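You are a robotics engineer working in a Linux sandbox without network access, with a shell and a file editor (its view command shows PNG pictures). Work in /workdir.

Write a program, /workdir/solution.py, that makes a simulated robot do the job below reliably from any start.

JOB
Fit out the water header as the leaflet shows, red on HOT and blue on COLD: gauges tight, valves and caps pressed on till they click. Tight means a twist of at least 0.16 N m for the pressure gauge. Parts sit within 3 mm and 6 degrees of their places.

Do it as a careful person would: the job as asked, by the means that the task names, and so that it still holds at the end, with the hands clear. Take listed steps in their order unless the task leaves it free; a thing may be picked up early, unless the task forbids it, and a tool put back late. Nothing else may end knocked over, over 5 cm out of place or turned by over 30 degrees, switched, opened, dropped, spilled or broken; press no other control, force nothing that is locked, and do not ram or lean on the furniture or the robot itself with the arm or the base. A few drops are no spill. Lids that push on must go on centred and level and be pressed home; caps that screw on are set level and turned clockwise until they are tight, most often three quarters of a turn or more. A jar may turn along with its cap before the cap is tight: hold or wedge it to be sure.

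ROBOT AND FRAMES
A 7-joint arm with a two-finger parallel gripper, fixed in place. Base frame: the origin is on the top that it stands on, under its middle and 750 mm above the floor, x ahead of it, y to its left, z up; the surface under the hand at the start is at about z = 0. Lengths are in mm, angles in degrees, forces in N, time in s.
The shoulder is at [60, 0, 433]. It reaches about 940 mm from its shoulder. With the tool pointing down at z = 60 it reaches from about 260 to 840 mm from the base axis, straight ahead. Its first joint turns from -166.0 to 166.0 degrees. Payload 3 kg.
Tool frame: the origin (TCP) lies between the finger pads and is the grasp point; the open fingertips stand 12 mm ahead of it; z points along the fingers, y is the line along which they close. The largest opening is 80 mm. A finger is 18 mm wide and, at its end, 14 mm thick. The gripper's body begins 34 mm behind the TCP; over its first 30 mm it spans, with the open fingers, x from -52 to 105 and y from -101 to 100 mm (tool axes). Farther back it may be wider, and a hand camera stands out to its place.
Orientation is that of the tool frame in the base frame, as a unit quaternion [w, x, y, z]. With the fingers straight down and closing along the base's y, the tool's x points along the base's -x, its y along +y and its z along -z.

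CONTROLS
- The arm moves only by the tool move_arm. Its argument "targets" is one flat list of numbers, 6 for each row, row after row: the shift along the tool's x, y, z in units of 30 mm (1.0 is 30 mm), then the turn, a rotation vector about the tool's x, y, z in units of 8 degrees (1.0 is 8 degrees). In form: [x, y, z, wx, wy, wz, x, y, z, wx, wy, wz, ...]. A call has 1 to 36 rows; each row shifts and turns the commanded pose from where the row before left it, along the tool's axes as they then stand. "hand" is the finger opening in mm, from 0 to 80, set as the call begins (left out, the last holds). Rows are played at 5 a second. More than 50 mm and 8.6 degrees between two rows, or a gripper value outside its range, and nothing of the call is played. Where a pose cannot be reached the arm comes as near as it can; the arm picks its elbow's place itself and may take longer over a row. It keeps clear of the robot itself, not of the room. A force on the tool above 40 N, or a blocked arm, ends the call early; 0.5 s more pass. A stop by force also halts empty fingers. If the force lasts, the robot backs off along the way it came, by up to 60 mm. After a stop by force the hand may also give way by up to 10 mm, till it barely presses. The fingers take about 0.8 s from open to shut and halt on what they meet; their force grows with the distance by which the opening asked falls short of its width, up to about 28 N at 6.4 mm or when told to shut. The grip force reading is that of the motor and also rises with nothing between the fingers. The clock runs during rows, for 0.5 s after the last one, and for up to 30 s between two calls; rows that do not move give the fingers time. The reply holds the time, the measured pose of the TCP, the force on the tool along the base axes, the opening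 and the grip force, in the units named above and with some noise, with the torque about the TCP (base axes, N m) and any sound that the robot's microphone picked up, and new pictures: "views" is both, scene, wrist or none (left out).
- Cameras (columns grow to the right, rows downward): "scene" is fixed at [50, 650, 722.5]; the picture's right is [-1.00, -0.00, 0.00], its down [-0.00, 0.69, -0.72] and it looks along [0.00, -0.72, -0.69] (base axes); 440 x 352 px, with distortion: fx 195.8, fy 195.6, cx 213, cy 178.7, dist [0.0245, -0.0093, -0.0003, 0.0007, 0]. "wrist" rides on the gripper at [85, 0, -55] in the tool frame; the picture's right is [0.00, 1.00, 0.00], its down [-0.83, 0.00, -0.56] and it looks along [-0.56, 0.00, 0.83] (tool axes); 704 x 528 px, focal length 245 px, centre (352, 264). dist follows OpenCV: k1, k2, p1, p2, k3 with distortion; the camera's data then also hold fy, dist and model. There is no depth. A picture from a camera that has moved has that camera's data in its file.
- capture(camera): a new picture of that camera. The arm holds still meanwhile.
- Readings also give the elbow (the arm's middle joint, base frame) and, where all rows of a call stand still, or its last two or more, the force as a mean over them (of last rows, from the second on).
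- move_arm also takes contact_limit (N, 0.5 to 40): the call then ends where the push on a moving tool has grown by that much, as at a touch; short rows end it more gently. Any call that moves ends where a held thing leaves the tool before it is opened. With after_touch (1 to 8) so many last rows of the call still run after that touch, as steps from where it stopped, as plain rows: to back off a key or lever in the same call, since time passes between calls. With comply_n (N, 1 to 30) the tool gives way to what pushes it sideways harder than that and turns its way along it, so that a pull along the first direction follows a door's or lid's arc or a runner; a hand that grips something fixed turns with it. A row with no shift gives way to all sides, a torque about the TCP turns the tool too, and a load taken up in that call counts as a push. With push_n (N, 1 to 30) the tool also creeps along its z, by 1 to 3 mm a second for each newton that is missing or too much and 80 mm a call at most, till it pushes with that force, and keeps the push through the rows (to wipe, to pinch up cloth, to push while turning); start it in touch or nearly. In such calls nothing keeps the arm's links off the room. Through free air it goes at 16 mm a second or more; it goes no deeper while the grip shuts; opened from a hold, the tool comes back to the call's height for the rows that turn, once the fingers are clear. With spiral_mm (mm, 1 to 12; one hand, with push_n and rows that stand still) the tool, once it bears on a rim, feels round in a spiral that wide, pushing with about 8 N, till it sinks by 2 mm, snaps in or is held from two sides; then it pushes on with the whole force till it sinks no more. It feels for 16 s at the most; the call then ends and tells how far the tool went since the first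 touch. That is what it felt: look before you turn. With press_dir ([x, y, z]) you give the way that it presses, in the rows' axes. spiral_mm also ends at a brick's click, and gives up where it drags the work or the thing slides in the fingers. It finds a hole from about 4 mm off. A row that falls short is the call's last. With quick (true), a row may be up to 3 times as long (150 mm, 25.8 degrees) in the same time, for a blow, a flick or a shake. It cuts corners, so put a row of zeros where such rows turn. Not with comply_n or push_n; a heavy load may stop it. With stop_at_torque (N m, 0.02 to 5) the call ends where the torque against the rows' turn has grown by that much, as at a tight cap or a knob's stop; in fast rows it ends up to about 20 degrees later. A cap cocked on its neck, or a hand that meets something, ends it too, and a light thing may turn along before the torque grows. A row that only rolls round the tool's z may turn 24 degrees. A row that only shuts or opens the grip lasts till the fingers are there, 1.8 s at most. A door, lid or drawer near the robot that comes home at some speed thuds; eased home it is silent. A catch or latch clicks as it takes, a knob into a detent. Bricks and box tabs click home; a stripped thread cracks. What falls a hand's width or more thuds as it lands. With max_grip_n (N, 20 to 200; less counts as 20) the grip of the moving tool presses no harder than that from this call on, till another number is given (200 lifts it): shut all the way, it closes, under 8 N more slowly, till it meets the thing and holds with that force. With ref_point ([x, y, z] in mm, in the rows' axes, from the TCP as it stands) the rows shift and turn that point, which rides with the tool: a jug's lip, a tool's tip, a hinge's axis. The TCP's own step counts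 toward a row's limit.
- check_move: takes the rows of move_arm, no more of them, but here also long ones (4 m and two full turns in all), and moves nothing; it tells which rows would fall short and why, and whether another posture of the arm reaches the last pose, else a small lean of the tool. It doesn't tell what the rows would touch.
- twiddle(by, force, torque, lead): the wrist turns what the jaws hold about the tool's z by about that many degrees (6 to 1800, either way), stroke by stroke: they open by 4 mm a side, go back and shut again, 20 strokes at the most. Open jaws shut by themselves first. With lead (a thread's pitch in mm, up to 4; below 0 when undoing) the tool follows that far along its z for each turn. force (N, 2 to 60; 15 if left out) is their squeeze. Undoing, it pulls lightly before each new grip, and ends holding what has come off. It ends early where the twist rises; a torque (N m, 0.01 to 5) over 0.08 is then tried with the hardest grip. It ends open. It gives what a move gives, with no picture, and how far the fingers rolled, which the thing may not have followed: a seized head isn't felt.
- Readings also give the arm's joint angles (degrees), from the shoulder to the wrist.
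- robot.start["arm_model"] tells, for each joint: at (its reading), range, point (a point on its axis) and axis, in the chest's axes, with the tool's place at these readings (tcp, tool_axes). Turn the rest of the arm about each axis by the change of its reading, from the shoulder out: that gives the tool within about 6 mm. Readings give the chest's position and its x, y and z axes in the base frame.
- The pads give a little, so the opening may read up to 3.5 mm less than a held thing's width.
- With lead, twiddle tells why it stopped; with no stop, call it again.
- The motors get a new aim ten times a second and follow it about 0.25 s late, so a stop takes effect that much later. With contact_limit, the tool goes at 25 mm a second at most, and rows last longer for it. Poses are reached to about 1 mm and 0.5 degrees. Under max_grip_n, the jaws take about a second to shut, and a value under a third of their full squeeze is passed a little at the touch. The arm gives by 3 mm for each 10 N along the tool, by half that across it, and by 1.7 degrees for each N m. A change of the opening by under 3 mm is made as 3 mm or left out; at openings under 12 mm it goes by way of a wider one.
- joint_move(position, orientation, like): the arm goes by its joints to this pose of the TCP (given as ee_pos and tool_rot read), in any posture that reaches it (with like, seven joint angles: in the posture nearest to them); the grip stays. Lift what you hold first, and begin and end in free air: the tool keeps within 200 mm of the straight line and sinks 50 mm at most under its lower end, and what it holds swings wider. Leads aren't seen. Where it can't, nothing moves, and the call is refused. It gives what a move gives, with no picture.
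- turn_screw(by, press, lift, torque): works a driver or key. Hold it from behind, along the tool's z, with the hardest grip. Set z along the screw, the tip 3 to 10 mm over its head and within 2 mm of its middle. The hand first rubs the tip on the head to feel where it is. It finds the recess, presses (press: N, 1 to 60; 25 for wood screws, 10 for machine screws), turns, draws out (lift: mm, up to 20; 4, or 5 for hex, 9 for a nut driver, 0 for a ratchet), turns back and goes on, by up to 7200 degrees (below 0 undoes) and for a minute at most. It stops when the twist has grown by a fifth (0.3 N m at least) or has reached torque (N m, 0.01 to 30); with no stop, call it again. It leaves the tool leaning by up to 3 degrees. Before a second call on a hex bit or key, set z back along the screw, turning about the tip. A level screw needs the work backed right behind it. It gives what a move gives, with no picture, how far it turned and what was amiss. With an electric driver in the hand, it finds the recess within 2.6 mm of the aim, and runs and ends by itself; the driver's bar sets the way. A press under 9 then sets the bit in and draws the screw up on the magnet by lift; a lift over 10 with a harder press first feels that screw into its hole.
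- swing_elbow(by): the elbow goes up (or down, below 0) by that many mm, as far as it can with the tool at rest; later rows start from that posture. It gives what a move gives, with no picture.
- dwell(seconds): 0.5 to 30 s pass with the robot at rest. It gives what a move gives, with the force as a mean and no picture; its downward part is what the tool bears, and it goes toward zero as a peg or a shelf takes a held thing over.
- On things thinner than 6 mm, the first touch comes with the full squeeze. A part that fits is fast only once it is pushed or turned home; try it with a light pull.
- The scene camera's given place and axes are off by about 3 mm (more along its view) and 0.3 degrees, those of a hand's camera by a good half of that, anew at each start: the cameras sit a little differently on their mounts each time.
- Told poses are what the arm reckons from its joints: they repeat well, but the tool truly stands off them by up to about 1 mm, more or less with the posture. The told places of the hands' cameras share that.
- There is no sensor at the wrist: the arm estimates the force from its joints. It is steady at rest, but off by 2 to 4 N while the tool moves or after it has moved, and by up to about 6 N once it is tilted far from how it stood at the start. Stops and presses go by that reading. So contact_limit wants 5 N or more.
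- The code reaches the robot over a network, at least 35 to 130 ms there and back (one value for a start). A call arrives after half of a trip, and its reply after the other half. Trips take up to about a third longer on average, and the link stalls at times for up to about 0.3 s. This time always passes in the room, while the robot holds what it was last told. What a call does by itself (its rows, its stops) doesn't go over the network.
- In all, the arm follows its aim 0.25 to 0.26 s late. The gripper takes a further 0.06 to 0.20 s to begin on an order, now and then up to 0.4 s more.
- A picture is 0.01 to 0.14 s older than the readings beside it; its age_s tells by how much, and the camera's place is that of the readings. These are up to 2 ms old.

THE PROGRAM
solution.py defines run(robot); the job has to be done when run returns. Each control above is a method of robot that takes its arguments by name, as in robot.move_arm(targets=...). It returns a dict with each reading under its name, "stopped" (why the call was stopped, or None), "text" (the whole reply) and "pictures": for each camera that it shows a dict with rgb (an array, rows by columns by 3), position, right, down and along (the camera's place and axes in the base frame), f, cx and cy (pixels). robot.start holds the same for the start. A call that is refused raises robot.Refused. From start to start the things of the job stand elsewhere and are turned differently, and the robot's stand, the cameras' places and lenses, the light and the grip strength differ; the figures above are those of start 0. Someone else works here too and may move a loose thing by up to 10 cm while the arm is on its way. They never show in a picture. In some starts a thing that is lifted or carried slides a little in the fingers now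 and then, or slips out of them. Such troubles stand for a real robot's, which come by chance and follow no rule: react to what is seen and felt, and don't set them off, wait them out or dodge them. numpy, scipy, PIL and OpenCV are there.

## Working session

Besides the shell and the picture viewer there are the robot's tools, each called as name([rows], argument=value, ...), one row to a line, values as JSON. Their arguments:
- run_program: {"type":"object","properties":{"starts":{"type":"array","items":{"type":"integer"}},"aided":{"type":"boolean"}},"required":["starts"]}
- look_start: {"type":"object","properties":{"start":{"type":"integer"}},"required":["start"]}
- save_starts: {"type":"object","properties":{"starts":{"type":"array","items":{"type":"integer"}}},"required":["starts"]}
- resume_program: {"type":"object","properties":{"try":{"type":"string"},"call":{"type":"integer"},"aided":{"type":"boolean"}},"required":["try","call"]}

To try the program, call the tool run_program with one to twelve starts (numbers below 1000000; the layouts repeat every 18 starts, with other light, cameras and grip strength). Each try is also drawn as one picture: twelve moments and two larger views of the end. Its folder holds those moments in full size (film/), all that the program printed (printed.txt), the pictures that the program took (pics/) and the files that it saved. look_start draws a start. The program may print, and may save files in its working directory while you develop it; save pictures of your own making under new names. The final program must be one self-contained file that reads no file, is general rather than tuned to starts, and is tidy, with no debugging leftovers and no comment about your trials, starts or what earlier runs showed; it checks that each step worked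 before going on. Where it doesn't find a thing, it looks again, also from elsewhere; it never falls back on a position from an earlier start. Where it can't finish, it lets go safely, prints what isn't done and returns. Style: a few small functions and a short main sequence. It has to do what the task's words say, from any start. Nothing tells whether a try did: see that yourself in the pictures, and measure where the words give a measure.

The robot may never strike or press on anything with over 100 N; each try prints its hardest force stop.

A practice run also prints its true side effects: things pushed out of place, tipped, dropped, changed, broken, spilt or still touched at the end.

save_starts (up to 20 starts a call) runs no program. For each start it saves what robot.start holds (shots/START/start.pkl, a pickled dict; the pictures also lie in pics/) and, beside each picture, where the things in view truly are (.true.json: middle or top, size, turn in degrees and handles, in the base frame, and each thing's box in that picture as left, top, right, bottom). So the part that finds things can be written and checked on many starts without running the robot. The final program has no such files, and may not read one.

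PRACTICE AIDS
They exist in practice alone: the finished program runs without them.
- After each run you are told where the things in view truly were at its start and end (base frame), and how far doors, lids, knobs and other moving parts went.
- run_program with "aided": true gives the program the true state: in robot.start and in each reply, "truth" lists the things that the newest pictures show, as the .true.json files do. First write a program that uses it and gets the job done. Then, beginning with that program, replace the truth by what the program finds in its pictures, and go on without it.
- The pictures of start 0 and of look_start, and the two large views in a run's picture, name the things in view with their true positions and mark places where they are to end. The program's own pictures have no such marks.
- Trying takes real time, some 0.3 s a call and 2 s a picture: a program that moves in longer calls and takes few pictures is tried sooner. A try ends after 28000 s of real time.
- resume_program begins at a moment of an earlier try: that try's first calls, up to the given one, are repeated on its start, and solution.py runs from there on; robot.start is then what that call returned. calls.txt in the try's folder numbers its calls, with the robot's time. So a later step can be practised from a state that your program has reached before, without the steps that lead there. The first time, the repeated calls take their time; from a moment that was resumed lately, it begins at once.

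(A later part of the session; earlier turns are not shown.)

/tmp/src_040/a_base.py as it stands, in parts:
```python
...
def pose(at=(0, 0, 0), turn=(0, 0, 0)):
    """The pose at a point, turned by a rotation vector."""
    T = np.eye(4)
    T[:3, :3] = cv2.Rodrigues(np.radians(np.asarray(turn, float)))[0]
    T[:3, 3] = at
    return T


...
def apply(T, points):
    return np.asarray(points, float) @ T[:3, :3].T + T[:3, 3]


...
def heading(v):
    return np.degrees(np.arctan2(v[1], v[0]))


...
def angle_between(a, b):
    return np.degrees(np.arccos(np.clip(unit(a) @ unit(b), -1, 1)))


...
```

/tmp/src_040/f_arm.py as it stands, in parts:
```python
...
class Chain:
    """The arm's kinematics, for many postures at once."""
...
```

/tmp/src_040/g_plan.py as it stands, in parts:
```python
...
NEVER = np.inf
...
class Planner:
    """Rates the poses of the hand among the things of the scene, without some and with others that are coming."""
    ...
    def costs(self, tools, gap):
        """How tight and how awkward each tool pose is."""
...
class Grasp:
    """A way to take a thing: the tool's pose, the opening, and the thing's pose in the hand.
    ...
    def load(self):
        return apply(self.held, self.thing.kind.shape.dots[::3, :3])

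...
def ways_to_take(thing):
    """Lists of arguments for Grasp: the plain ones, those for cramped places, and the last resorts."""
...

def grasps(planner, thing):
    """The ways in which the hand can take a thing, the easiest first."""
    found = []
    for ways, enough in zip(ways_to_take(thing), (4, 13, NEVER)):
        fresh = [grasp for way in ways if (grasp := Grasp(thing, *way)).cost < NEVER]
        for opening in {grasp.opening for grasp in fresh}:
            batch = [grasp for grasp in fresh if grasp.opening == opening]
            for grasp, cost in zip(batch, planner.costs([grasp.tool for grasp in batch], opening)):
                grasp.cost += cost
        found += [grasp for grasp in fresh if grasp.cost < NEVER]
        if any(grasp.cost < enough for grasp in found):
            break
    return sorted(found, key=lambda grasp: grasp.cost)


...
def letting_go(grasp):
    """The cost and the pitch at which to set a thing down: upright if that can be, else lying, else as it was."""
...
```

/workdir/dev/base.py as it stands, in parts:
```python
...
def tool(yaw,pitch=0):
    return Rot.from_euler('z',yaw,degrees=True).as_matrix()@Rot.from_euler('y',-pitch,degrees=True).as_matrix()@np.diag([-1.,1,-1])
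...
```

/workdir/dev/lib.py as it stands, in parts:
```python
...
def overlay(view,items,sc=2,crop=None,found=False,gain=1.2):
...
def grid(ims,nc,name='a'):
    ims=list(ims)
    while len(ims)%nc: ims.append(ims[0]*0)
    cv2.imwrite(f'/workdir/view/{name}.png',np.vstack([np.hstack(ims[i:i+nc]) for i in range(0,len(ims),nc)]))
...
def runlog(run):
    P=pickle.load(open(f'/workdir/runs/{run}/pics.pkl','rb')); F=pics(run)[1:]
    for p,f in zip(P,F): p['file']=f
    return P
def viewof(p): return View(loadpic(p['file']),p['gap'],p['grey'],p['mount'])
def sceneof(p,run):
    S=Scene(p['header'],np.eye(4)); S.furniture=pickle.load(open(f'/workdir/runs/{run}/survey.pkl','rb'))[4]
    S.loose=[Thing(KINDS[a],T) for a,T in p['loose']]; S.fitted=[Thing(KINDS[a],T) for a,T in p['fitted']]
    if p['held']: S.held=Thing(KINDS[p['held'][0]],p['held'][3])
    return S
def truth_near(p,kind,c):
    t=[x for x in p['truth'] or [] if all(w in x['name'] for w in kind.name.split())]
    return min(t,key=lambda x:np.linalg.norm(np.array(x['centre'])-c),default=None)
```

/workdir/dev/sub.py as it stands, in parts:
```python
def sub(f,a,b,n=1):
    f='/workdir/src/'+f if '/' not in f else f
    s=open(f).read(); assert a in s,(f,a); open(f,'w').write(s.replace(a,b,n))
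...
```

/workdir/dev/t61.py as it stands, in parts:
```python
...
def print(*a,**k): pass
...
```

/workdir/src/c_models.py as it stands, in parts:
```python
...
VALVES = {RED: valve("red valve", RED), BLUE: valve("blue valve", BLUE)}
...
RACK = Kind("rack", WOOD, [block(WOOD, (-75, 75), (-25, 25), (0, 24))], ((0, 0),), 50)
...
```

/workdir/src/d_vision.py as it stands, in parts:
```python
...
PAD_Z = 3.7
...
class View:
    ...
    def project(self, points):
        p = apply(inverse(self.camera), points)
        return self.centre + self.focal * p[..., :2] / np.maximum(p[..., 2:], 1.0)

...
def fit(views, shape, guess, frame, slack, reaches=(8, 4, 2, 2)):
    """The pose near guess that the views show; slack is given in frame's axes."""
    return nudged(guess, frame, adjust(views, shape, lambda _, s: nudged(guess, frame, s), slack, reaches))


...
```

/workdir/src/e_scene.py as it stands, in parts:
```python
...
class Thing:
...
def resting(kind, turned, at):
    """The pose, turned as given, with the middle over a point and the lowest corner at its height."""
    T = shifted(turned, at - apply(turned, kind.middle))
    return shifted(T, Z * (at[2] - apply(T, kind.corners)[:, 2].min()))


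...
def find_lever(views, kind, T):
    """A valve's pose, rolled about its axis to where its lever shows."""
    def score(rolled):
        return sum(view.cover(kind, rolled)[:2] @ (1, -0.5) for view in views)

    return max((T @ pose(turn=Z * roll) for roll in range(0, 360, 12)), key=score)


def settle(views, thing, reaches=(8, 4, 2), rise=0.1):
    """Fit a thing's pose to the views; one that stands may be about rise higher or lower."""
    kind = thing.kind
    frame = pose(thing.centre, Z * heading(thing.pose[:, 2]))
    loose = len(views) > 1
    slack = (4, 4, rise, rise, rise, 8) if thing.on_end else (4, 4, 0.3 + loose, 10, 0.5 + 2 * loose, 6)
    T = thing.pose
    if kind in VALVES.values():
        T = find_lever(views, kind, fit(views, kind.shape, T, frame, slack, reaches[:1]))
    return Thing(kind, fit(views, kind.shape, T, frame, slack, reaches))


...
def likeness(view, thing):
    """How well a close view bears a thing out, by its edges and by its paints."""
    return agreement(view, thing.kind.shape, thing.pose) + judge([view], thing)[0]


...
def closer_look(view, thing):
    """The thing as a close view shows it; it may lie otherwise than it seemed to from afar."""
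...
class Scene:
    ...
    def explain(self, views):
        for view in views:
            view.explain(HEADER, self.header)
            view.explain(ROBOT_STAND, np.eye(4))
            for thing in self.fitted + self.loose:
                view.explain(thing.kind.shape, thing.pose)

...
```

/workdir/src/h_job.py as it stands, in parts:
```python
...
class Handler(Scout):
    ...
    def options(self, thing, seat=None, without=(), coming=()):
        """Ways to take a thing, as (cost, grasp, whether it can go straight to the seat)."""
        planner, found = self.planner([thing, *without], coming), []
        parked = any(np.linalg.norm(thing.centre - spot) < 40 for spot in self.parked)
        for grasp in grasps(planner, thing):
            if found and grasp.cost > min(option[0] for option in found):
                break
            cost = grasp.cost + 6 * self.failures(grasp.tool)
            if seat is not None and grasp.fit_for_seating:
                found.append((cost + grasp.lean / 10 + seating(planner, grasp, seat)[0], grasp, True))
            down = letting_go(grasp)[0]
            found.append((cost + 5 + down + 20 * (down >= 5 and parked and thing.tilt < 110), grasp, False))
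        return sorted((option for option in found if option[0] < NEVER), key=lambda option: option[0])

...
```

```bash
cd /workdir; grep -n -E "^(take|clear|MOVED|NOT|The |PUSH|VIA|REFUSED)|SLID|seen|inward" runs/040_start3015/log.txt | cut -c1-190 | sed -n 1,62p; echo; grep -n -B1 "NOT HOME" runs/040_start3011/log.txt | cut -c1-200
```

```text
41:take gauge on HOT [ 409.88 -172.09   19.31] 0 [ 28. 329.   0.   0.   0.  18.   0.] 0.0 True
69:   seen gauge on HOT [ 0.11 -0.07  0.65] [ 0.28  0.31 -0.48]
70:take gauge on COLD [-397.22  -34.87   19.39] 0 [ 28. 169.   0.   0.   0.  18.   0.] 0.0 True
84:   inward [ -0.   -42.22   0.  ]
105:   seen gauge on COLD [ 0.06 -0.27  0.45] [0.47 0.29 0.31]
106:take red valve on HOT outlet 1 [-285.66   81.98   13.85] 90 [ 28. -36.   0.   0.   0.  18.   0.] 15.2 False
121:   SLID red valve [ 0.84 -0.17 -0.18] [-0.02 -8.94  0.09] 1.42 1.51
129:take red valve on HOT outlet 1 [ 255.19 -324.73   13.7 ] 90 [ 48.  45. -45.   0.   0.  18.   0.] 8.0 False
142:The red valve on HOT outlet 1: the part slipped out of the fingers.
149:take red valve on HOT outlet 1 [ 225.24 -410.19   14.  ] 92 [ 52. 277.   0.   0.   0.  18.   0.] 10.9 False
159:   inward [58.27 -0.    0.  ]
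166:   SLID red valve [-2.91 -0.23  2.75] [-0.37 32.93  1.51] 0.77 0.84
170:The red valve on HOT outlet 1: the part slipped out of the fingers.
176:take red valve on HOT outlet 1 [ 267.7  -254.32   13.55] 90 [ 50. 301.   0.   0.   0.  18.   0.] 10.4 False
182:take red valve on HOT outlet 1 [ 268.47 -254.     14.19] 90 [  5. 301.   0.   0.   0.  18.   0.] 10.9 False
199:take red valve on HOT outlet 1 [ 275.87 -325.01   13.71] 90 [ 48. 167. -45.   0.   0.  18.   0.] 8.0 False
217:   SLID red valve [ 0.39 -0.04  1.69] [0.04 0.94 1.16] 1.64 1.64
221:take red valve on HOT outlet 1 [ 274.67 -325.31   28.5 ] 0 [ 48. 220.   0.   0.   0.  18.   0.] 0.0 True
240:   SLID red valve [-0.25  0.26  0.41] [-0.06  1.75  0.23] 1.41 1.46
257:   seen red valve on HOT outlet 1 [ 0.1  -0.05 -0.26] [-0.12 -1.33  0.27]
258:take red valve on HOT outlet 2 [-114.9  -142.09   14.01] 90 [  5.  29. -15.   0.   0.  18.   0.] 17.7 False
268:The red valve on HOT outlet 2: the part slipped out of the fingers.
274:take red valve on HOT outlet 2 [ -21.47 -138.6    13.94] 90 [ 5. 58. 15.  0.  0. 18.  0.] 13.4 False
290:   SLID red valve [-2.81  0.27  2.58] [ 0.13 11.34 -1.37] 0.85 0.99
298:take red valve on HOT outlet 2 [ 254.51 -325.1    24.36] 90 [ 48.  32. -45.   0.   0.  18.   0.] 8.0 False
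305:MOVED red valve [ 115.94 -454.9    24.36]
306:take red valve on HOT outlet 2 [ 255.54 -326.72   14.41] 92 [ 48.  31. -45.   0.   0.  18.   0.] 8.0 False
325:take red valve on HOT outlet 2 [ 273.9  -324.64   28.5 ] 0 [ 48. 208.   0.   0.   0.  18.   0.] 0.2 True
364:   seen red valve on HOT outlet 2 [ 0.35  0.17 -0.29] [ 0.25 -0.02 18.3 ]
365:NOT HOME red valve on HOT outlet 2 True
388:   seen red valve on HOT outlet 2 [ 0.12 -0.14  0.14] [ 0.07 -1.91 -0.05]
389:take red valve on HOT outlet 3 [-182.95   80.54   13.77] 91 [ 5. 94.  0. -8.  0. 10.  0.] 19.2 False
410:take red valve on HOT outlet 3 [ 254.45 -324.88   13.71] 90 [ 48.  47. -45.   0.   0.  18.   0.] 8.2 False
432:take red valve on HOT outlet 3 [ 254.99 -325.39   28.5 ] 0 [ 48. 274.   0.   0.   0.  18.   0.] 0.0 True
450:   SLID red valve [-0.75  0.23  7.81] [-0.21 -1.31  0.48] 0.9 1.37
472:   seen red valve on HOT outlet 3 [ 0.13  0.12 -0.57] [-0.81 -0.4  -1.95]
473:take blue valve on COLD outlet 1 [ 534.44 -108.58   13.68] 91 [ 48.  91. -30.   0.   0.  18.   0.] 9.9 False
483:   inward [ 0.   57.05  0.  ]
494:take blue valve on COLD outlet 1 [ 275.09 -324.58   28.5 ] 0 [ 48. 274.   0.   0.   0.  18.   0.] 1.3 True
502:MOVED blue valve [ 116.47 -475.49   28.5 ]
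503:take blue valve on COLD outlet 1 [ 278.25 -328.95   28.52] 1 [ 48. 248.   0.   0.   0.  18.   0.] 1.5 True
534:   seen blue valve on COLD outlet 1 [ 0.14 -0.19  0.21] [-0.54 -1.34 -0.72]
535:take blue valve on COLD outlet 2 [ 302.62 -168.92   13.68] 91 [ 52. 272.   0.   0.   0.  18.   0.] 10.8 False
552:take blue valve on COLD outlet 2 [ 276.93 -285.02   13.71] 90 [ 48.  47. -45.   0.   0.  18.   0.] 8.0 False
559:MOVED blue valve [ 156.02 -477.33   13.71]
560:take blue valve on COLD outlet 2 [ 280.05 -279.25   13.05] 90 [ 48.  45. -45.   0.   0.  18.   0.] 14.0 False
581:take blue valve on COLD outlet 2 [ 274.97 -284.05   28.5 ] 0 [ 48. 274.   0.   0.   0.  18.   0.] 0.1 True
615:   seen blue valve on COLD outlet 2 [ 0.27 -0.08  1.  ] [-0.01 -1.39 -0.15]
616:take blue valve on COLD outlet 3 [  79.68 -112.81   13.42] 91 [ 28. -11.   0.   0.   0.  18.   0.] 16.9 False
635:take blue valve on COLD outlet 3 [ 254.74 -265.01   13.72] 90 [  52. -105.  -45.    0.    0.   18.    0.] 8.6 False
644:take blue valve on COLD outlet 3 [ 254.87 -264.87   14.02] 90 [  52. -105.    0.    0.    0.   18.    0.] 30.6 False
662:take blue valve on COLD outlet 3 [ 255.21 -265.36   13.73] 90 [  52. -104.  -45.    0.    0.   18.    0.] 14.6 False
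668:take blue valve on COLD outlet 3 [ 254.63 -263.7    13.84] 90 [  52. -104.    0.    0.    0.   18.    0.] 30.7 False
685:take blue valve on COLD outlet 3 [ 255.26 -265.56   13.73] 90 [  52. -103.  -45.    0.    0.   18.    0.] 20.6 False
691:take blue valve on COLD outlet 3 [ 254.55 -264.35   13.83] 90 [  52. -103.    0.    0.    0.   18.    0.] 30.6 False
708:take blue valve on COLD outlet 3 [ 254.79 -265.37   13.73] 90 [  52. -104.  -45.    0.    0.   18.    0.] 26.6 False
714:take blue valve on COLD outlet 3 [ 253.99 -263.99   13.49] 90 [  52. -103.    0.    0.    0.   18.    0.] 30.7 False
731:take blue valve on COLD outlet 3 [ 255.3  -265.26   13.73] 90 [  52. -104.    0.    0.    0.   18.    0.] 30.6 False
748:take blue valve on COLD outlet 3 [ 254.5  -265.39   13.73] 90 [  52. -104.    0.    0.    0.   18.    0.] 30.6 False
764:take blue valve on COLD outlet 3 [ 254.83 -265.16   13.73] 90 [  52. -104.    0.    0.    0.   18.    0.] 30.6 False
776:   SLID blue valve [ 0.57  0.08 -0.63] [ 0.25  0.42 -0.93] 1.59 1.6
780:take blue valve on COLD outlet 3 [ 254.34 -265.47   13.69] 90 [48. 76. 30.  0.  0. 18.  0.] 9.4 False

376-   seen red valve on HOT outlet 2 [0.38 0.01 0.4 ] [ 0.04 -1.32 -4.06]
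377:NOT HOME red valve on HOT outlet 2 True
--
573-   seen blue valve on COLD outlet 2 [ 0.72 -0.    0.84] [-0.32 -0.96  4.85]
574:NOT HOME blue valve on COLD outlet 2 True
```

```bash
cd /workdir; sed -n '616,668p;780,800p' runs/040_start3015/log.txt | cut -c1-170 | grep -v "^ #[0-9]* joint_move"
```

```text
take blue valve on COLD outlet 3 [  79.68 -112.81   13.42] 91 [ 28. -11.   0.   0.   0.  18.   0.] 16.9 False
 #495 move_arm {} t 948.1 p [  0.3 -40.4 154. ] F [-0.4, -0.5, -1.2] gap 43.0 j [-31  13   1 156   0  10 -31]  
 #496 move_arm {'hand': 75.0} t 949.4 p [  0.3 -40.5 154. ] F [-0.4, -0.5, -1.1] gap 75.0 j [-31  13   1 156   0  10 -31]  
 #498 move_arm {} t 951.9 p [  79.6 -113.3   84.8] F [-0.3, -2.3, -1.6] gap 75.0 j [-46  27   0 153   1   0 -36]  
 #499 picture 70
   closer 1.77 1.77
 #500 move_arm {} t 953.3 p [  79.6 -113.1   69.9] F [-0.7, -2.2, -1.1] gap 75.0 j [-46  30   0 152   1  -2 -36]  
 #501 move_arm {'contact_limit': 8} t 956.3 p [  80.  -113.    20.9] F [0.3, -0.7, -1.3] gap 75.0 j [-46  41   0 147   1  -8 -36]  
 #502 move_arm {'hand': 0.0} t 957.9 p [  80.  -113.    20.9] F [0.4, -0.6, -1.2] gap 56.4 j [-46  41   0 147   1  -8 -36]  
 #503 move_arm {} t 959.5 p [  80.  -112.9   50.9] F [-1.5, -2.1, -2.7] gap 56.4 j [-46  34   0 150   1  -4 -36]  
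 #506 move_arm {} t 963.7 p [ 255.1 -265.4   45.5] F [0.6, -1.4, -1.2] gap 56.4 j [-76  39   0 136  -1   6 -60]  
 #507 picture 71
   held blue valve [0.02 0.51 0.41] [-0.15 -0.09 -0.22] 1.62 1.62
 #508 move_arm {'contact_limit': 5} t 967.2 p [ 255.2 -265.2   20.7] F [0.3, -1.2, 0.1] gap 56.4 j [-76  43   0 133  -2   3 -60] stopped in row 11: the force on the tool 
 #509 move_arm {'hand': 75.0} t 968.2 p [ 255.2 -265.2   20.6] F [0.2, -1.1, -0.2] gap 75.5 j [-76  43   0 133  -2   3 -60]  
 #510 move_arm {} t 969.9 p [ 255.1 -265.3   65.9] F [-0.7, -1.3, -1.9] gap 75.5 j [-76  35   0 137  -2   7 -60]  
take blue valve on COLD outlet 3 [ 254.74 -265.01   13.72] 90 [  52. -105.  -45.    0.    0.   18.    0.] 8.6 False
 #511 move_arm {} t 971.0 p [ 255.3 -264.8  103.7] F [0.4, -1.6, -0.2] gap 75.5 j [-76  29   0 140  -2  12 -60]  
 #512 move_arm {} t 972.1 p [ 255.4 -264.9  104.7] F [0.5, -1.7, -0.4] gap 75.5 j [-76  29   0 140  -2  12 -60]  
 #513 move_arm {'hand': 43.0} t 973.3 p [ 255.4 -264.9  104.6] F [0.5, -1.7, -0.4] gap 42.5 j [-76  29   0 140  -2  12 -60]  
 #516 move_arm {} t 977.7 p [ 279.7 -271.6   84.1] F [-0.1, -1.6, -2.9] gap 42.5 j [-84  49   1  99  15  75  12]  
 #517 picture 72
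   closer 1.63 1.63
take blue valve on COLD outlet 3 [ 254.87 -264.87   14.02] 90 [  52. -105.    0.    0.    0.   18.    0.] 30.6 False
 #518 move_arm {} t 979.1 p [ 279.7 -271.2  103.9] F [0.5, -1.4, -3.0] gap 42.5 j [-84  47   1 101  15  76  12]  
 #519 move_arm {} t 980.1 p [ 279.8 -271.5  104.9] F [0.5, -1.0, -2.9] gap 42.5 j [-84  46   1 101  15  76  12]  
 #521 move_arm {} t 983.5 p [ 277.3 -270.6   85.2] F [-0.2, -0.9, -0.3] gap 42.5 j [-77  33   0 135   0  12  28]  
 #522 picture 73
   closer 1.62 1.62
 #523 move_arm {} t 984.9 p [ 277.8 -271.4   69.8] F [-1.4, -1.5, -1.2] gap 42.5 j [-77  36   0 134   0  10  28]  
 #524 move_arm {'contact_limit': 8} t 987.9 p [ 277.6 -271.5   20.3] F [-0.3, -2.5, 0.0] gap 42.5 j [-77  44   0 130   1   6  27]  
 #525 move_arm {'hand': 0.0} t 989.6 p [ 277.6 -271.5   20.3] F [-0.2, -2.5, 0.1] gap 24.0 j [-77  44   0 130   1   6  27]  
 #526 move_arm {} t 991.2 p [ 277.8 -271.3   50.3] F [0.5, -1.6, -1.0] gap 24.0 j [-77  39   0 132   1   8  27]  
 #527 move_arm {} t 992.5 p [ 278.2 -271.2   69.1] F [0.1, -1.9, -1.8] gap 24.0 j [-76  36   0 134   1  10  27]  
 #528 move_arm {} t 993.9 p [ 277.6 -271.    45.6] F [0.3, -1.8, -1.8] gap 24.0 j [-76  40   0 132   1   8  27]  
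 #529 picture 74
   held blue valve [-0.01  0.12  0.1 ] [-0.    0.24 -0.73] 1.64 1.64
 #530 move_arm {'contact_limit': 5} t 997.8 p [ 277.6 -271.1   19.8] F [-0.6, -1.6, 0.0] gap 24.0 j [-76  45   0 129   2   6  27] stopped in row 11: the force on the tool
 #531 move_arm {'hand': 43.0} t 999.0 p [ 277.6 -271.1   19.8] F [-0.6, -1.6, -0.4] gap 43.0 j [-76  45   0 129   2   6  27]  
 #532 move_arm {} t 1000.7 p [ 277.6 -271.2   64.8] F [-0.5, -1.9, -0.9] gap 43.0 j [-76  37  -1 133   2  10  26]  
take blue valve on COLD outlet 3 [ 255.21 -265.36   13.73] 90 [  52. -104.  -45.    0.    0.   18.    0.] 14.6 False
 #533 move_arm {} t 1001.8 p [ 277.6 -270.9  104.5] F [-1.0, -1.9, -0.8] gap 43.0 j [-76  30  -1 136   2  14  26]  
 #535 move_arm {} t 1005.2 p [ 280.  -271.5   83.6] F [0.5, -1.0, -2.7] gap 43.0 j [-84  49   1  99  15  75  12]  
 #536 picture 75
   closer 1.67 1.67
take blue valve on COLD outlet 3 [ 254.63 -263.7    13.84] 90 [  52. -104.    0.    0.    0.   18.    0.] 30.7 False
take blue valve on COLD outlet 3 [ 254.34 -265.47   13.69] 90 [48. 76. 30.  0.  0. 18.  0.] 9.4 False
 #627 move_arm {} t 1136.7 p [ 277.1 -270.7  104.5] F [-0.5, -2.6, -1.6] gap 43.4 j [-71  30  -4 136   8  14  22]  
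 #631 move_arm {} t 1144.7 p [ 276.1 -270.8   84.4] F [-0.6, -1.2, -1.5] gap 43.4 j [ -82   41    2  114   13   54 -167]  
 #632 picture 90
   closer 1.23 1.24
 #633 move_arm {} t 1146.7 p [ 275.9 -269.5   71.1] F [0.0, -1.6, -1.0] gap 43.4 j [ -82   43    2  113   13   53 -167]  
 #634 move_arm {'contact_limit': 8} t 1149.8 p [ 276.8 -270.2   20.9] F [0.0, -1.0, -2.6] gap 43.4 j [ -82   50    2  109   13   50 -168]  
 #635 move_arm {'hand': 0.0} t 1151.3 p [ 276.8 -270.2   21. ] F [0.0, -1.0, -2.4] gap 24.5 j [ -82   50    2  109   13   50 -168]  
 #636 move_arm {} t 1152.9 p [ 276.2 -270.2   51.4] F [0.6, -1.3, -3.1] gap 24.5 j [ -82   46    2  112   13   51 -168]  
 #637 move_arm {} t 1154.3 p [ 276.  -270.1   67.9] F [1.3, -0.9, -3.3] gap 24.5 j [ -82   43    2  113   12   53 -167]  
 #641 move_arm {} t 1161.3 p [ 254.9 -262.6   78.9] F [-2.1, -1.3, 1.4] gap 24.5 j [-57  41  -4 123 -63  55 -20]  
 #642 picture 91
   held blue valve [-0.53  0.14  1.16] [ 0.02  0.57 -0.72] 1.13 1.13
 #643 move_arm {'contact_limit': 5} t 1165.1 p [ 254.9 -262.3   54.5] F [-2.0, -1.6, 1.8] gap 24.5 j [-56  45  -5 121 -63  54 -18] stopped in row 11: the force on the too
 #644 move_arm {'hand': 43.0} t 1166.3 p [ 254.9 -262.4   54.4] F [-2.3, -1.7, 1.2] gap 42.5 j [-56  45  -5 121 -63  54 -18]  
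```

```bash
cd /workdir; export OMP_NUM_THREADS=1; cat > dev/t93.py <<'E'
exec(open('/workdir/dev/lib.py').read())
run='040_start3015';P=runlog(run)
start=pickle.load(open('/workdir/shots/9/start.pkl','rb')); chain=Chain(start)
for i in (72,73,75,76,90):
    p=P[i-1]; S=sceneof(p,run); v=viewof(p)
    t=min((t for t in S.loose if 'valve' in t.kind.name),key=lambda t:np.linalg.norm(t.centre-v.tool[:3,3]))
    pl=Planner(chain,S,[t]); al=heading(t.pose[:,2])
    print(i,t.centre,'tilt',round(t.tilt,1),'lever',t.pose[:3,0],truth_near(p,t.kind,t.centre))
    for yaw,pitch in ((al,-45),(al,-30),(al+180,45),(al+180,30)):
        G=[Grasp(t,h,yaw,pitch) for h in (48.5,50,51.5)]
        print('   ',round(yaw),pitch,[round(g.cost,1) for g in G],pl.costs([g.tool for g in G],43),letting_go(G[2]))
E
python3 dev/t93.py
```

```text
72 [ 176.03 -455.14   13.72] tilt 90.0 lever [ 0.95 -0.25 -0.2 ] None
    -105 -45 [inf, inf, 3.6] [0. 0. 0.] (np.float64(0.0), 45)
    -105 -30 [inf, inf, inf] [0. 0. 0.] (np.float64(1.5999999999999963), np.float64(52.0))
    75 45 [inf, inf, inf] [0.81 0.8  0.8 ] (np.float64(0.0), np.float64(-45.00000000000001))
    75 30 [inf, inf, inf] [0.76 0.76 1.06] (np.float64(1.5999999999999963), np.float64(-52.0))
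73 [ 176.17 -455.27   14.02] tilt 90.2 lever [ 0.94 -0.25  0.21] None
    -105 -45 [inf, inf, inf] [0. 0. 0.] (np.float64(0.0), np.float64(45.219914269721606))
    -105 -30 [inf, inf, inf] [0. 0. 0.] (np.float64(1.6439828539443222), np.float64(52.0))
    75 45 [inf, inf, inf] [0.8 0.8 0.8] (np.float64(0.0), np.float64(-45.219914269721585))
    75 30 [inf, inf, inf] [0.76 0.76 1.06] (np.float64(1.6439828539443133), np.float64(-52.0))
75 [ 175.69 -455.61   13.73] tilt 90.0 lever [ 0.94 -0.24 -0.23] None
    -104 -45 [inf, inf, 3.6] [0. 0. 0.] (np.float64(0.0), 45)
    -104 -30 [inf, inf, inf] [0. 0. 0.] (np.float64(1.5999999999999963), np.float64(52.0))
    76 45 [inf, inf, inf] [0.82 0.81 0.81] (np.float64(0.0), np.float64(-45.00000000000001))
    76 30 [inf, inf, inf] [0.77 1.08 1.08] (np.float64(1.6000000000000054), np.float64(-52.0))
76 [ 177.34 -455.03   13.84] tilt 90.4 lever [ 0.96 -0.23 -0.15] None
    -104 -45 [inf, inf, inf] [0. 0. 0.] (np.float64(0.0), np.float64(45.36975064139857))
    -104 -30 [inf, inf, inf] [0. 0. 0.] (np.float64(1.6739501282797054), np.float64(52.0))
    76 45 [inf, inf, inf] [0.82 0.82 0.82] (np.float64(0.0), np.float64(-45.36975064139856))
    76 30 [inf, inf, inf] [0.78 0.78 1.08] (np.float64(1.673950128279714), np.float64(-52.0))
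90 [ 175.58 -454.74   13.69] tilt 90.0 lever [ 0.88 -0.22 -0.42] None
    -104 -45 [3.0, 3.3, 3.6] [0. 0. 0.] (np.float64(0.0), np.float64(45.0))
    -104 -30 [2.0, 2.3, 2.6] [0. 0. 0.] (np.float64(1.5999999999999963), np.float64(52.0))
    76 45 [inf, inf, inf] [0.82 0.82 0.82] (np.float64(0.0), -45)
    76 30 [2.0, 2.3, 2.6] [0.78 0.78 1.08] (np.float64(1.5999999999999963), np.float64(-52.0))
```

```bash
cd /workdir; export OMP_NUM_THREADS=1; cat > dev/t94.py <<'E'
exec(open('/workdir/dev/lib.py').read())
run='040_start3015';P=runlog(run); ims=[]
for i in (72,73,90):
    p=P[i-1]; S=sceneof(p,run); v=viewof(p)
    t=min((t for t in S.loose if 'valve' in t.kind.name),key=lambda t:np.linalg.norm(t.centre-v.tool[:3,3]))
    S.loose.remove(t); S.explain([v]); t=closer_look(v,t); c=v.project(t.centre).astype(int)
    out=[]
    for roll in range(-42,43,6):
        T=fit([v],t.kind.shape,t.pose@pose(turn=Z*roll),pose(t.centre,Z*heading(t.pose[:,2])),(4,4,.3,.1,.5,6),(4,2,2)); out.append((round(T[2,0],2),round(likeness(v,Thing(t.kind,T)),2)))
    print(i,round(t.pose[2,0],2),[tuple(map(float,o)) for o in out])
    ims.append(overlay(v,[(t.kind.shape,t.pose)],4,(c[0]-70,c[1]-65,c[0]+70,c[1]+65)))
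grid(ims,3)
E
python3 dev/t94.py
```

```text
   closer 1.63 1.63
72 0.21 [(-0.49, 1.59), (-0.4, 1.6), (-0.3, 1.65), (-0.2, 1.69), (-0.1, 1.66), (0.01, 1.65), (0.11, 1.63), (0.21, 1.63), (0.32, 1.63), (0.41, 1.63), (0.51, 1.64), (0.59, 1.61), (0.67, 1.58), (0.75, 1.57), (0.81, 1.57)]
   closer 1.62 1.62
73 -0.23 [(-0.82, 1.47), (-0.76, 1.5), (-0.68, 1.47), (-0.6, 1.45), (-0.52, 1.46), (-0.42, 1.49), (-0.33, 1.55), (-0.23, 1.62), (-0.12, 1.54), (-0.02, 1.46), (0.09, 1.43), (0.19, 1.43), (0.29, 1.42), (0.39, 1.43), (0.48, 1.43)]
   closer 1.23 1.24
90 -0.44 [(-0.93, 1.12), (-0.88, 1.11), (-0.83, 1.08), (-0.76, 1.07), (-0.69, 1.08), (-0.61, 1.1), (-0.53, 1.14), (-0.44, 1.23), (-0.34, 1.12), (-0.24, 1.08), (-0.14, 1.05), (-0.03, 1.01), (0.07, 0.98), (0.18, 0.96), (0.28, 0.96)]
```

View /workdir/view/a.png

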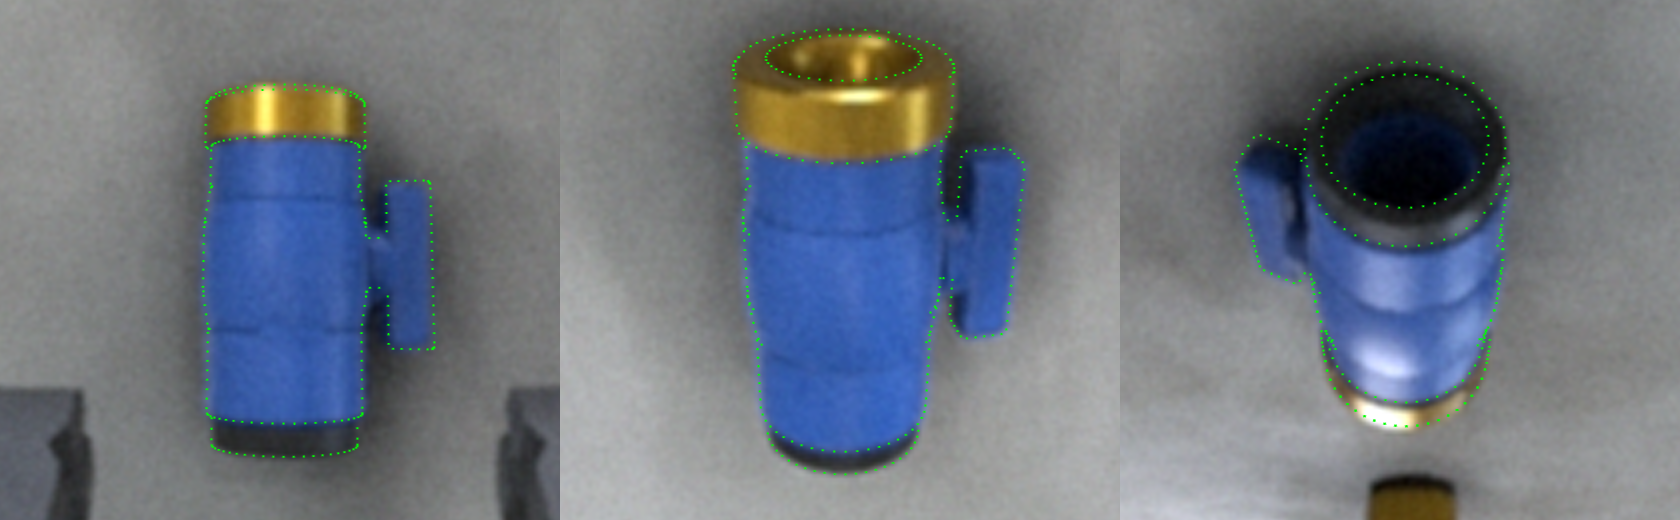

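```bash
cd /workdir; export OMP_NUM_THREADS=1; cat > dev/t93.py <<'E'
exec(open('/workdir/dev/lib.py').read())
kind=VALVES[BLUE]
for roll in (65,72,77,84,90,97,104,115,130,150,180):
    t=Thing(kind,resting(kind,pose(turn=Y*90)@pose(turn=Z*roll),np.array([400,0,0.]))); out=[]
    for n,ways in enumerate(ways_to_take(t)):
        G=[(round(g.cost+letting_go(g)[0],1),np.round(w,1).tolist()) for w in ways if (g:=Grasp(t,*w)).cost<NEVER and letting_go(g)[0]<5]
        out.append(sorted(G)[:2 if n==1 else 1])
    print(roll,round(t.pose[2,0],2),out)
E
python3 dev/t93.py | sed 's/np.float64//g'
```

```text
65 -0.42 [[((3.0), [48.5, 0.0, -45.0])], [((4.6), [48.5, 0.0, -45.0, 0.0, 0.0, 10.0]), ((4.9), [50.0, 0.0, -45.0, 0.0, 0.0, 10.0])], [((6.2), [50.0, 0.0, -37.5, 0.0, 0.0, 24.0, -10.0])]]
72 -0.31 [[((3.0), [48.5, 0.0, -45.0])], [((4.6), [48.5, 0.0, -45.0, 0.0, 0.0, 10.0]), ((4.9), [50.0, 0.0, -45.0, 0.0, 0.0, 10.0])], [((6.2), [50.0, 0.0, -37.5, 0.0, 0.0, 24.0, -10.0])]]
77 -0.22 [[((3.6), [51.5, 0.0, -45.0])], [((5.2), [51.5, 0.0, -45.0, 0.0, 0.0, 10.0]), ((6.1), [50.0, 0.0, -45.0, 0.0, -2.5, 10.0])], [((6.5), [51.5, 0.0, -37.5, 0.0, 0.0, 24.0, -10.0])]]
84 -0.1 [[], [((7.5), [48.5, 0.0, -45.0, 8.0, 0.0, 10.0]), ((7.8), [50.0, 0.0, -45.0, 8.0, 0.0, 10.0])], [((9.1), [50.0, 0.0, -37.5, 8.0, 0.0, 24.0, -10.0])]]
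90 -0.0 [[], [((7.8), [50.0, 0.0, -45.0, 8.0, 0.0, 10.0]), ((8.1), [51.5, 0.0, -45.0, 8.0, 0.0, 10.0])], [((9.1), [50.0, 0.0, -37.5, 8.0, 0.0, 24.0, -10.0])]]
97 0.12 [[], [((7.0), [51.5, 0.0, -30.0, 0.0, -2.5, 10.0]), ((7.0), [51.5, 180.0, 30.0, 0.0, 2.5, 10.0])], [((9.4), [51.5, 0.0, -37.5, 8.0, 0.0, 24.0, -10.0])]]
104 0.24 [[], [((7.0), [51.5, 0.0, -30.0, 0.0, -2.5, 10.0]), ((7.0), [51.5, 180.0, 30.0, 0.0, 2.5, 10.0])], []]
115 0.42 [[((4.2), [51.5, 0.0, -30.0])], [((5.8), [51.5, 0.0, -30.0, 0.0, 0.0, 10.0]), ((5.8), [51.5, 180.0, 30.0, 0.0, 0.0, 10.0])], [((6.5), [51.5, 0.0, -37.5, 0.0, 0.0, 24.0, -10.0])]]
130 0.64 [[((3.0), [48.5, 0.0, -45.0])], [((4.6), [48.5, 0.0, -45.0, 0.0, 0.0, 10.0]), ((4.9), [50.0, 0.0, -45.0, 0.0, 0.0, 10.0])], [((6.2), [50.0, 0.0, -37.5, 0.0, 0.0, 24.0, -10.0])]]
150 0.87 [[((3.0), [48.5, 0.0, -45.0])], [((4.6), [48.5, 0.0, -45.0, 0.0, 0.0, 10.0]), ((4.9), [50.0, 0.0, -45.0, 0.0, 0.0, 10.0])], [((6.2), [50.0, 0.0, -37.5, 0.0, 0.0, 24.0, -10.0])]]
180 1.0 [[((3.0), [48.5, 0.0, -45.0])], [((4.6), [48.5, 0.0, -45.0, 0.0, 0.0, 10.0]), ((4.9), [50.0, 0.0, -45.0, 0.0, 0.0, 10.0])], [((6.2), [50.0, 0.0, -37.5, 0.0, 0.0, 24.0, -10.0])]]
```

```bash
cd /workdir; export OMP_NUM_THREADS=1; python3 - <<'E'
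exec(open('/workdir/dev/sub.py').read())
sub('e_scene.py','''    T = thing.pose
    if kind in VALVES.values():
        T = find_lever(views, kind, fit(views, kind.shape, T, frame, slack, reaches[:1]))
    return Thing(kind, fit(views, kind.shape, T, frame, slack, reaches))
''','''    if kind not in VALVES.values():
        return Thing(kind, fit(views, kind.shape, thing.pose, frame, slack, reaches))
    rough = fit(views, kind.shape, thing.pose, frame, slack, reaches[:1])
    fits = [Thing(kind, fit(views, kind.shape, T, frame, slack, reaches)) for T in (rough, find_lever(views, kind, rough))]
    return max(fits, key=lambda fitted: sum(likeness(view, fitted) for view in views))
''')
sub('g_plan.py','''def grasps(planner, thing):
    """The ways in which the hand can take a thing, the easiest first."""''','''def grasps(planner, thing, to_stand):
    """The ways in which the hand can take a thing, the easiest first; to_stand asks for one that can stand it up."""''')
sub('g_plan.py','''        if any(grasp.cost < enough for grasp in found):''','''        if any(grasp.cost < enough and not (to_stand and letting_go(grasp)[0] >= 5) for grasp in found):''')
sub('h_job.py','''        parked = any(np.linalg.norm(thing.centre - spot) < 40 for spot in self.parked)
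        for grasp in grasps(planner, thing):''','''        to_stand = thing.tilt < 110 and any(np.linalg.norm(thing.centre - spot) < 40 for spot in self.parked)
        for grasp in grasps(planner, thing, to_stand):''')
sub('h_job.py','20 * (down >= 5 and parked and thing.tilt < 110)','20 * (to_stand and down >= 5)')
E
cat > dev/t95.py <<'E'
exec(open('/workdir/dev/lib.py').read())
import io,contextlib
for run in sys.argv[1:]:
  P=runlog(run); L=open(f'/workdir/runs/{run}/log.txt').read().splitlines()
  for n,l in enumerate(L):
    if not l.startswith('   closer'): continue
    i=int(L[n-1].split()[-1])-1; p=P[i]
    v=viewof(p); S=sceneof(p,run); c=apply(v.tool,Z*PAD_Z)-Z*65
    t=min((t for t in S.loose if t.kind is not RACK),key=lambda t:np.linalg.norm(t.centre-c))
    if t.kind not in VALVES.values(): continue
    S.loose.remove(t); S.explain([v])
    with contextlib.redirect_stdout(io.StringIO()): t2=closer_look(v,t)
    o=min((t for t in sceneof(P[i+1],run).loose+[sceneof(P[i+1],run).held] if t),key=lambda t:np.linalg.norm(t.centre-t2.centre))
    d=angle_between(o.pose[:3,0],t2.pose[:3,0])
    print(f'{i+1} {t2.tilt:.0f} {l.split()[-1]} {likeness(v,t2):.2f}'+(f' d{d:.0f} {o.pose[2,0]:.2f}>{t2.pose[2,0]:.2f}' if d>3 else ''),end=' | ')
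  print()
E
(python3 dev/t95.py 040_start3015 040_start3014 > /tmp/a.txt &  python3 dev/t95.py 040_start3011 040_start3022 040_start3018 > /tmp/b.txt; wait); cat /tmp/a.txt /tmp/b.txt; python3 dev/t87.py 040 2>&1 | tail -8 | cut -c1-100
```

```text
19 90 1.74 1.74 | 22 90 1.77 1.77 d42 -0.44>-0.44 | 24 91 1.56 1.56 | 27 90 1.53 1.53 | 28 91 1.71 1.71 | 30 90 1.78 1.78 | 32 1 1.4 1.39 | 35 90 1.63 1.63 d43 -0.00>-0.42 | 37 90 1.43 1.43 | 40 92 1.78 1.78 | 41 92 1.69 1.69 | 43 0 1.33 1.33 | 48 91 1.56 1.56 | 50 90 1.79 1.79 | 52 0 1.33 1.32 | 56 91 1.79 1.79 | 58 1 1.32 1.32 | 59 0 1.47 1.47 | 62 91 1.54 1.54 | 64 90 1.75 1.75 | 65 90 1.79 1.79 | 67 0 1.31 1.30 | 70 90 1.77 1.77 | 72 90 1.63 1.67 d22 0.21>-0.16 | 73 91 1.62 1.63 | 75 90 1.67 1.67 | 76 91 1.62 1.62 | 78 90 1.66 1.66 | 79 91 1.6 1.60 | 81 90 1.65 1.66 d16 0.14>-0.14 | 82 91 1.59 1.59 | 84 91 1.61 1.61 | 86 91 1.6 1.60 | 88 90 1.63 1.63 | 90 90 1.24 1.23 | 92 1 1.27 1.25 | 93 0 1.32 1.32 | 
28 90 1.46 1.46 | 29 90 1.49 1.49 | 31 90 1.7 1.70 | 33 0 1.33 1.33 | 36 89 1.46 1.44 | 38 90 1.78 1.78 | 40 0 1.29 1.29 | 43 91 1.69 1.69 | 45 90 1.77 1.77 | 47 1 1.25 1.25 | 50 90 1.72 1.72 | 52 0 1.43 1.42 | 55 90 1.55 1.55 | 57 90 1.65 1.65 | 58 89 1.22 1.20 | 60 0 1.26 1.26 | 61 0 1.33 1.33 | 64 90 1.77 1.77 | 66 90 1.68 1.68 | 68 0 1.25 1.25 | 
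32 90 1.79 1.79 | 34 0 1.49 1.49 | 37 91 1.74 1.74 | 39 90 1.66 1.66 | 40 90 1.72 1.72 d25 -0.00>-0.21 | 42 0 1.36 1.36 | 48 91 1.77 1.77 | 50 0 1.47 1.47 | 53 89 1.83 1.83 | 55 0 1.37 1.37 | 59 90 1.75 1.75 | 61 0 1.39 1.39 | 66 90 1.59 1.59 | 68 90 1.76 1.76 | 70 0 1.4 1.40 | 
21 90 1.35 1.35 | 23 90 1.73 1.73 | 25 0 1.41 1.41 | 28 90 1.6 1.60 | 30 90 1.76 1.76 | 32 0 1.4 1.40 | 35 90 1.56 1.56 | 37 90 1.72 1.72 | 39 0 1.35 1.35 | 42 90 1.68 1.68 | 44 90 1.74 1.74 | 45 90 1.67 1.67 | 47 90 1.76 1.76 | 49 1 1.35 1.35 | 52 90 1.79 1.79 | 54 0 1.37 1.36 | 57 90 1.66 1.66 | 60 90 1.79 1.79 | 62 0 1.45 1.45 | 
21 91 1.66 1.66 | 22 90 1.79 1.79 | 24 90 1.72 1.72 | 26 0 1.39 1.39 | 29 91 1.63 1.63 | 31 90 1.76 1.76 | 33 0 1.44 1.44 | 36 91 1.75 1.75 | 38 90 1.77 1.77 | 40 0 1.4 1.40 | 43 91 1.79 1.79 | 45 1 1.39 1.38 | 48 90 1.51 1.48 | 49 91 1.58 1.58 | 51 90 1.78 1.78 | 53 1 1.39 1.39 | 56 90 1.49 1.48 | 59 90 1.73 1.73 | 61 0 1.5 1.50 | 
040_start3008 22 22 [] 12 []
Traceback (most recent call last):
  File "/workdir/dev/t87.py", line 5, in <module>
    run=d.split('/')[-1]; P=runlog(run); H,mount,grey,loose,_=pickle.load(open(d+'/survey.pkl','rb')
                                                                          ~~~~^^^^^^^^^^^^^^^^^^^^^^
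FileNotFoundError: [Errno 2] No such file or directory: '/workdir/runs/040_start3009/survey.pkl'
```

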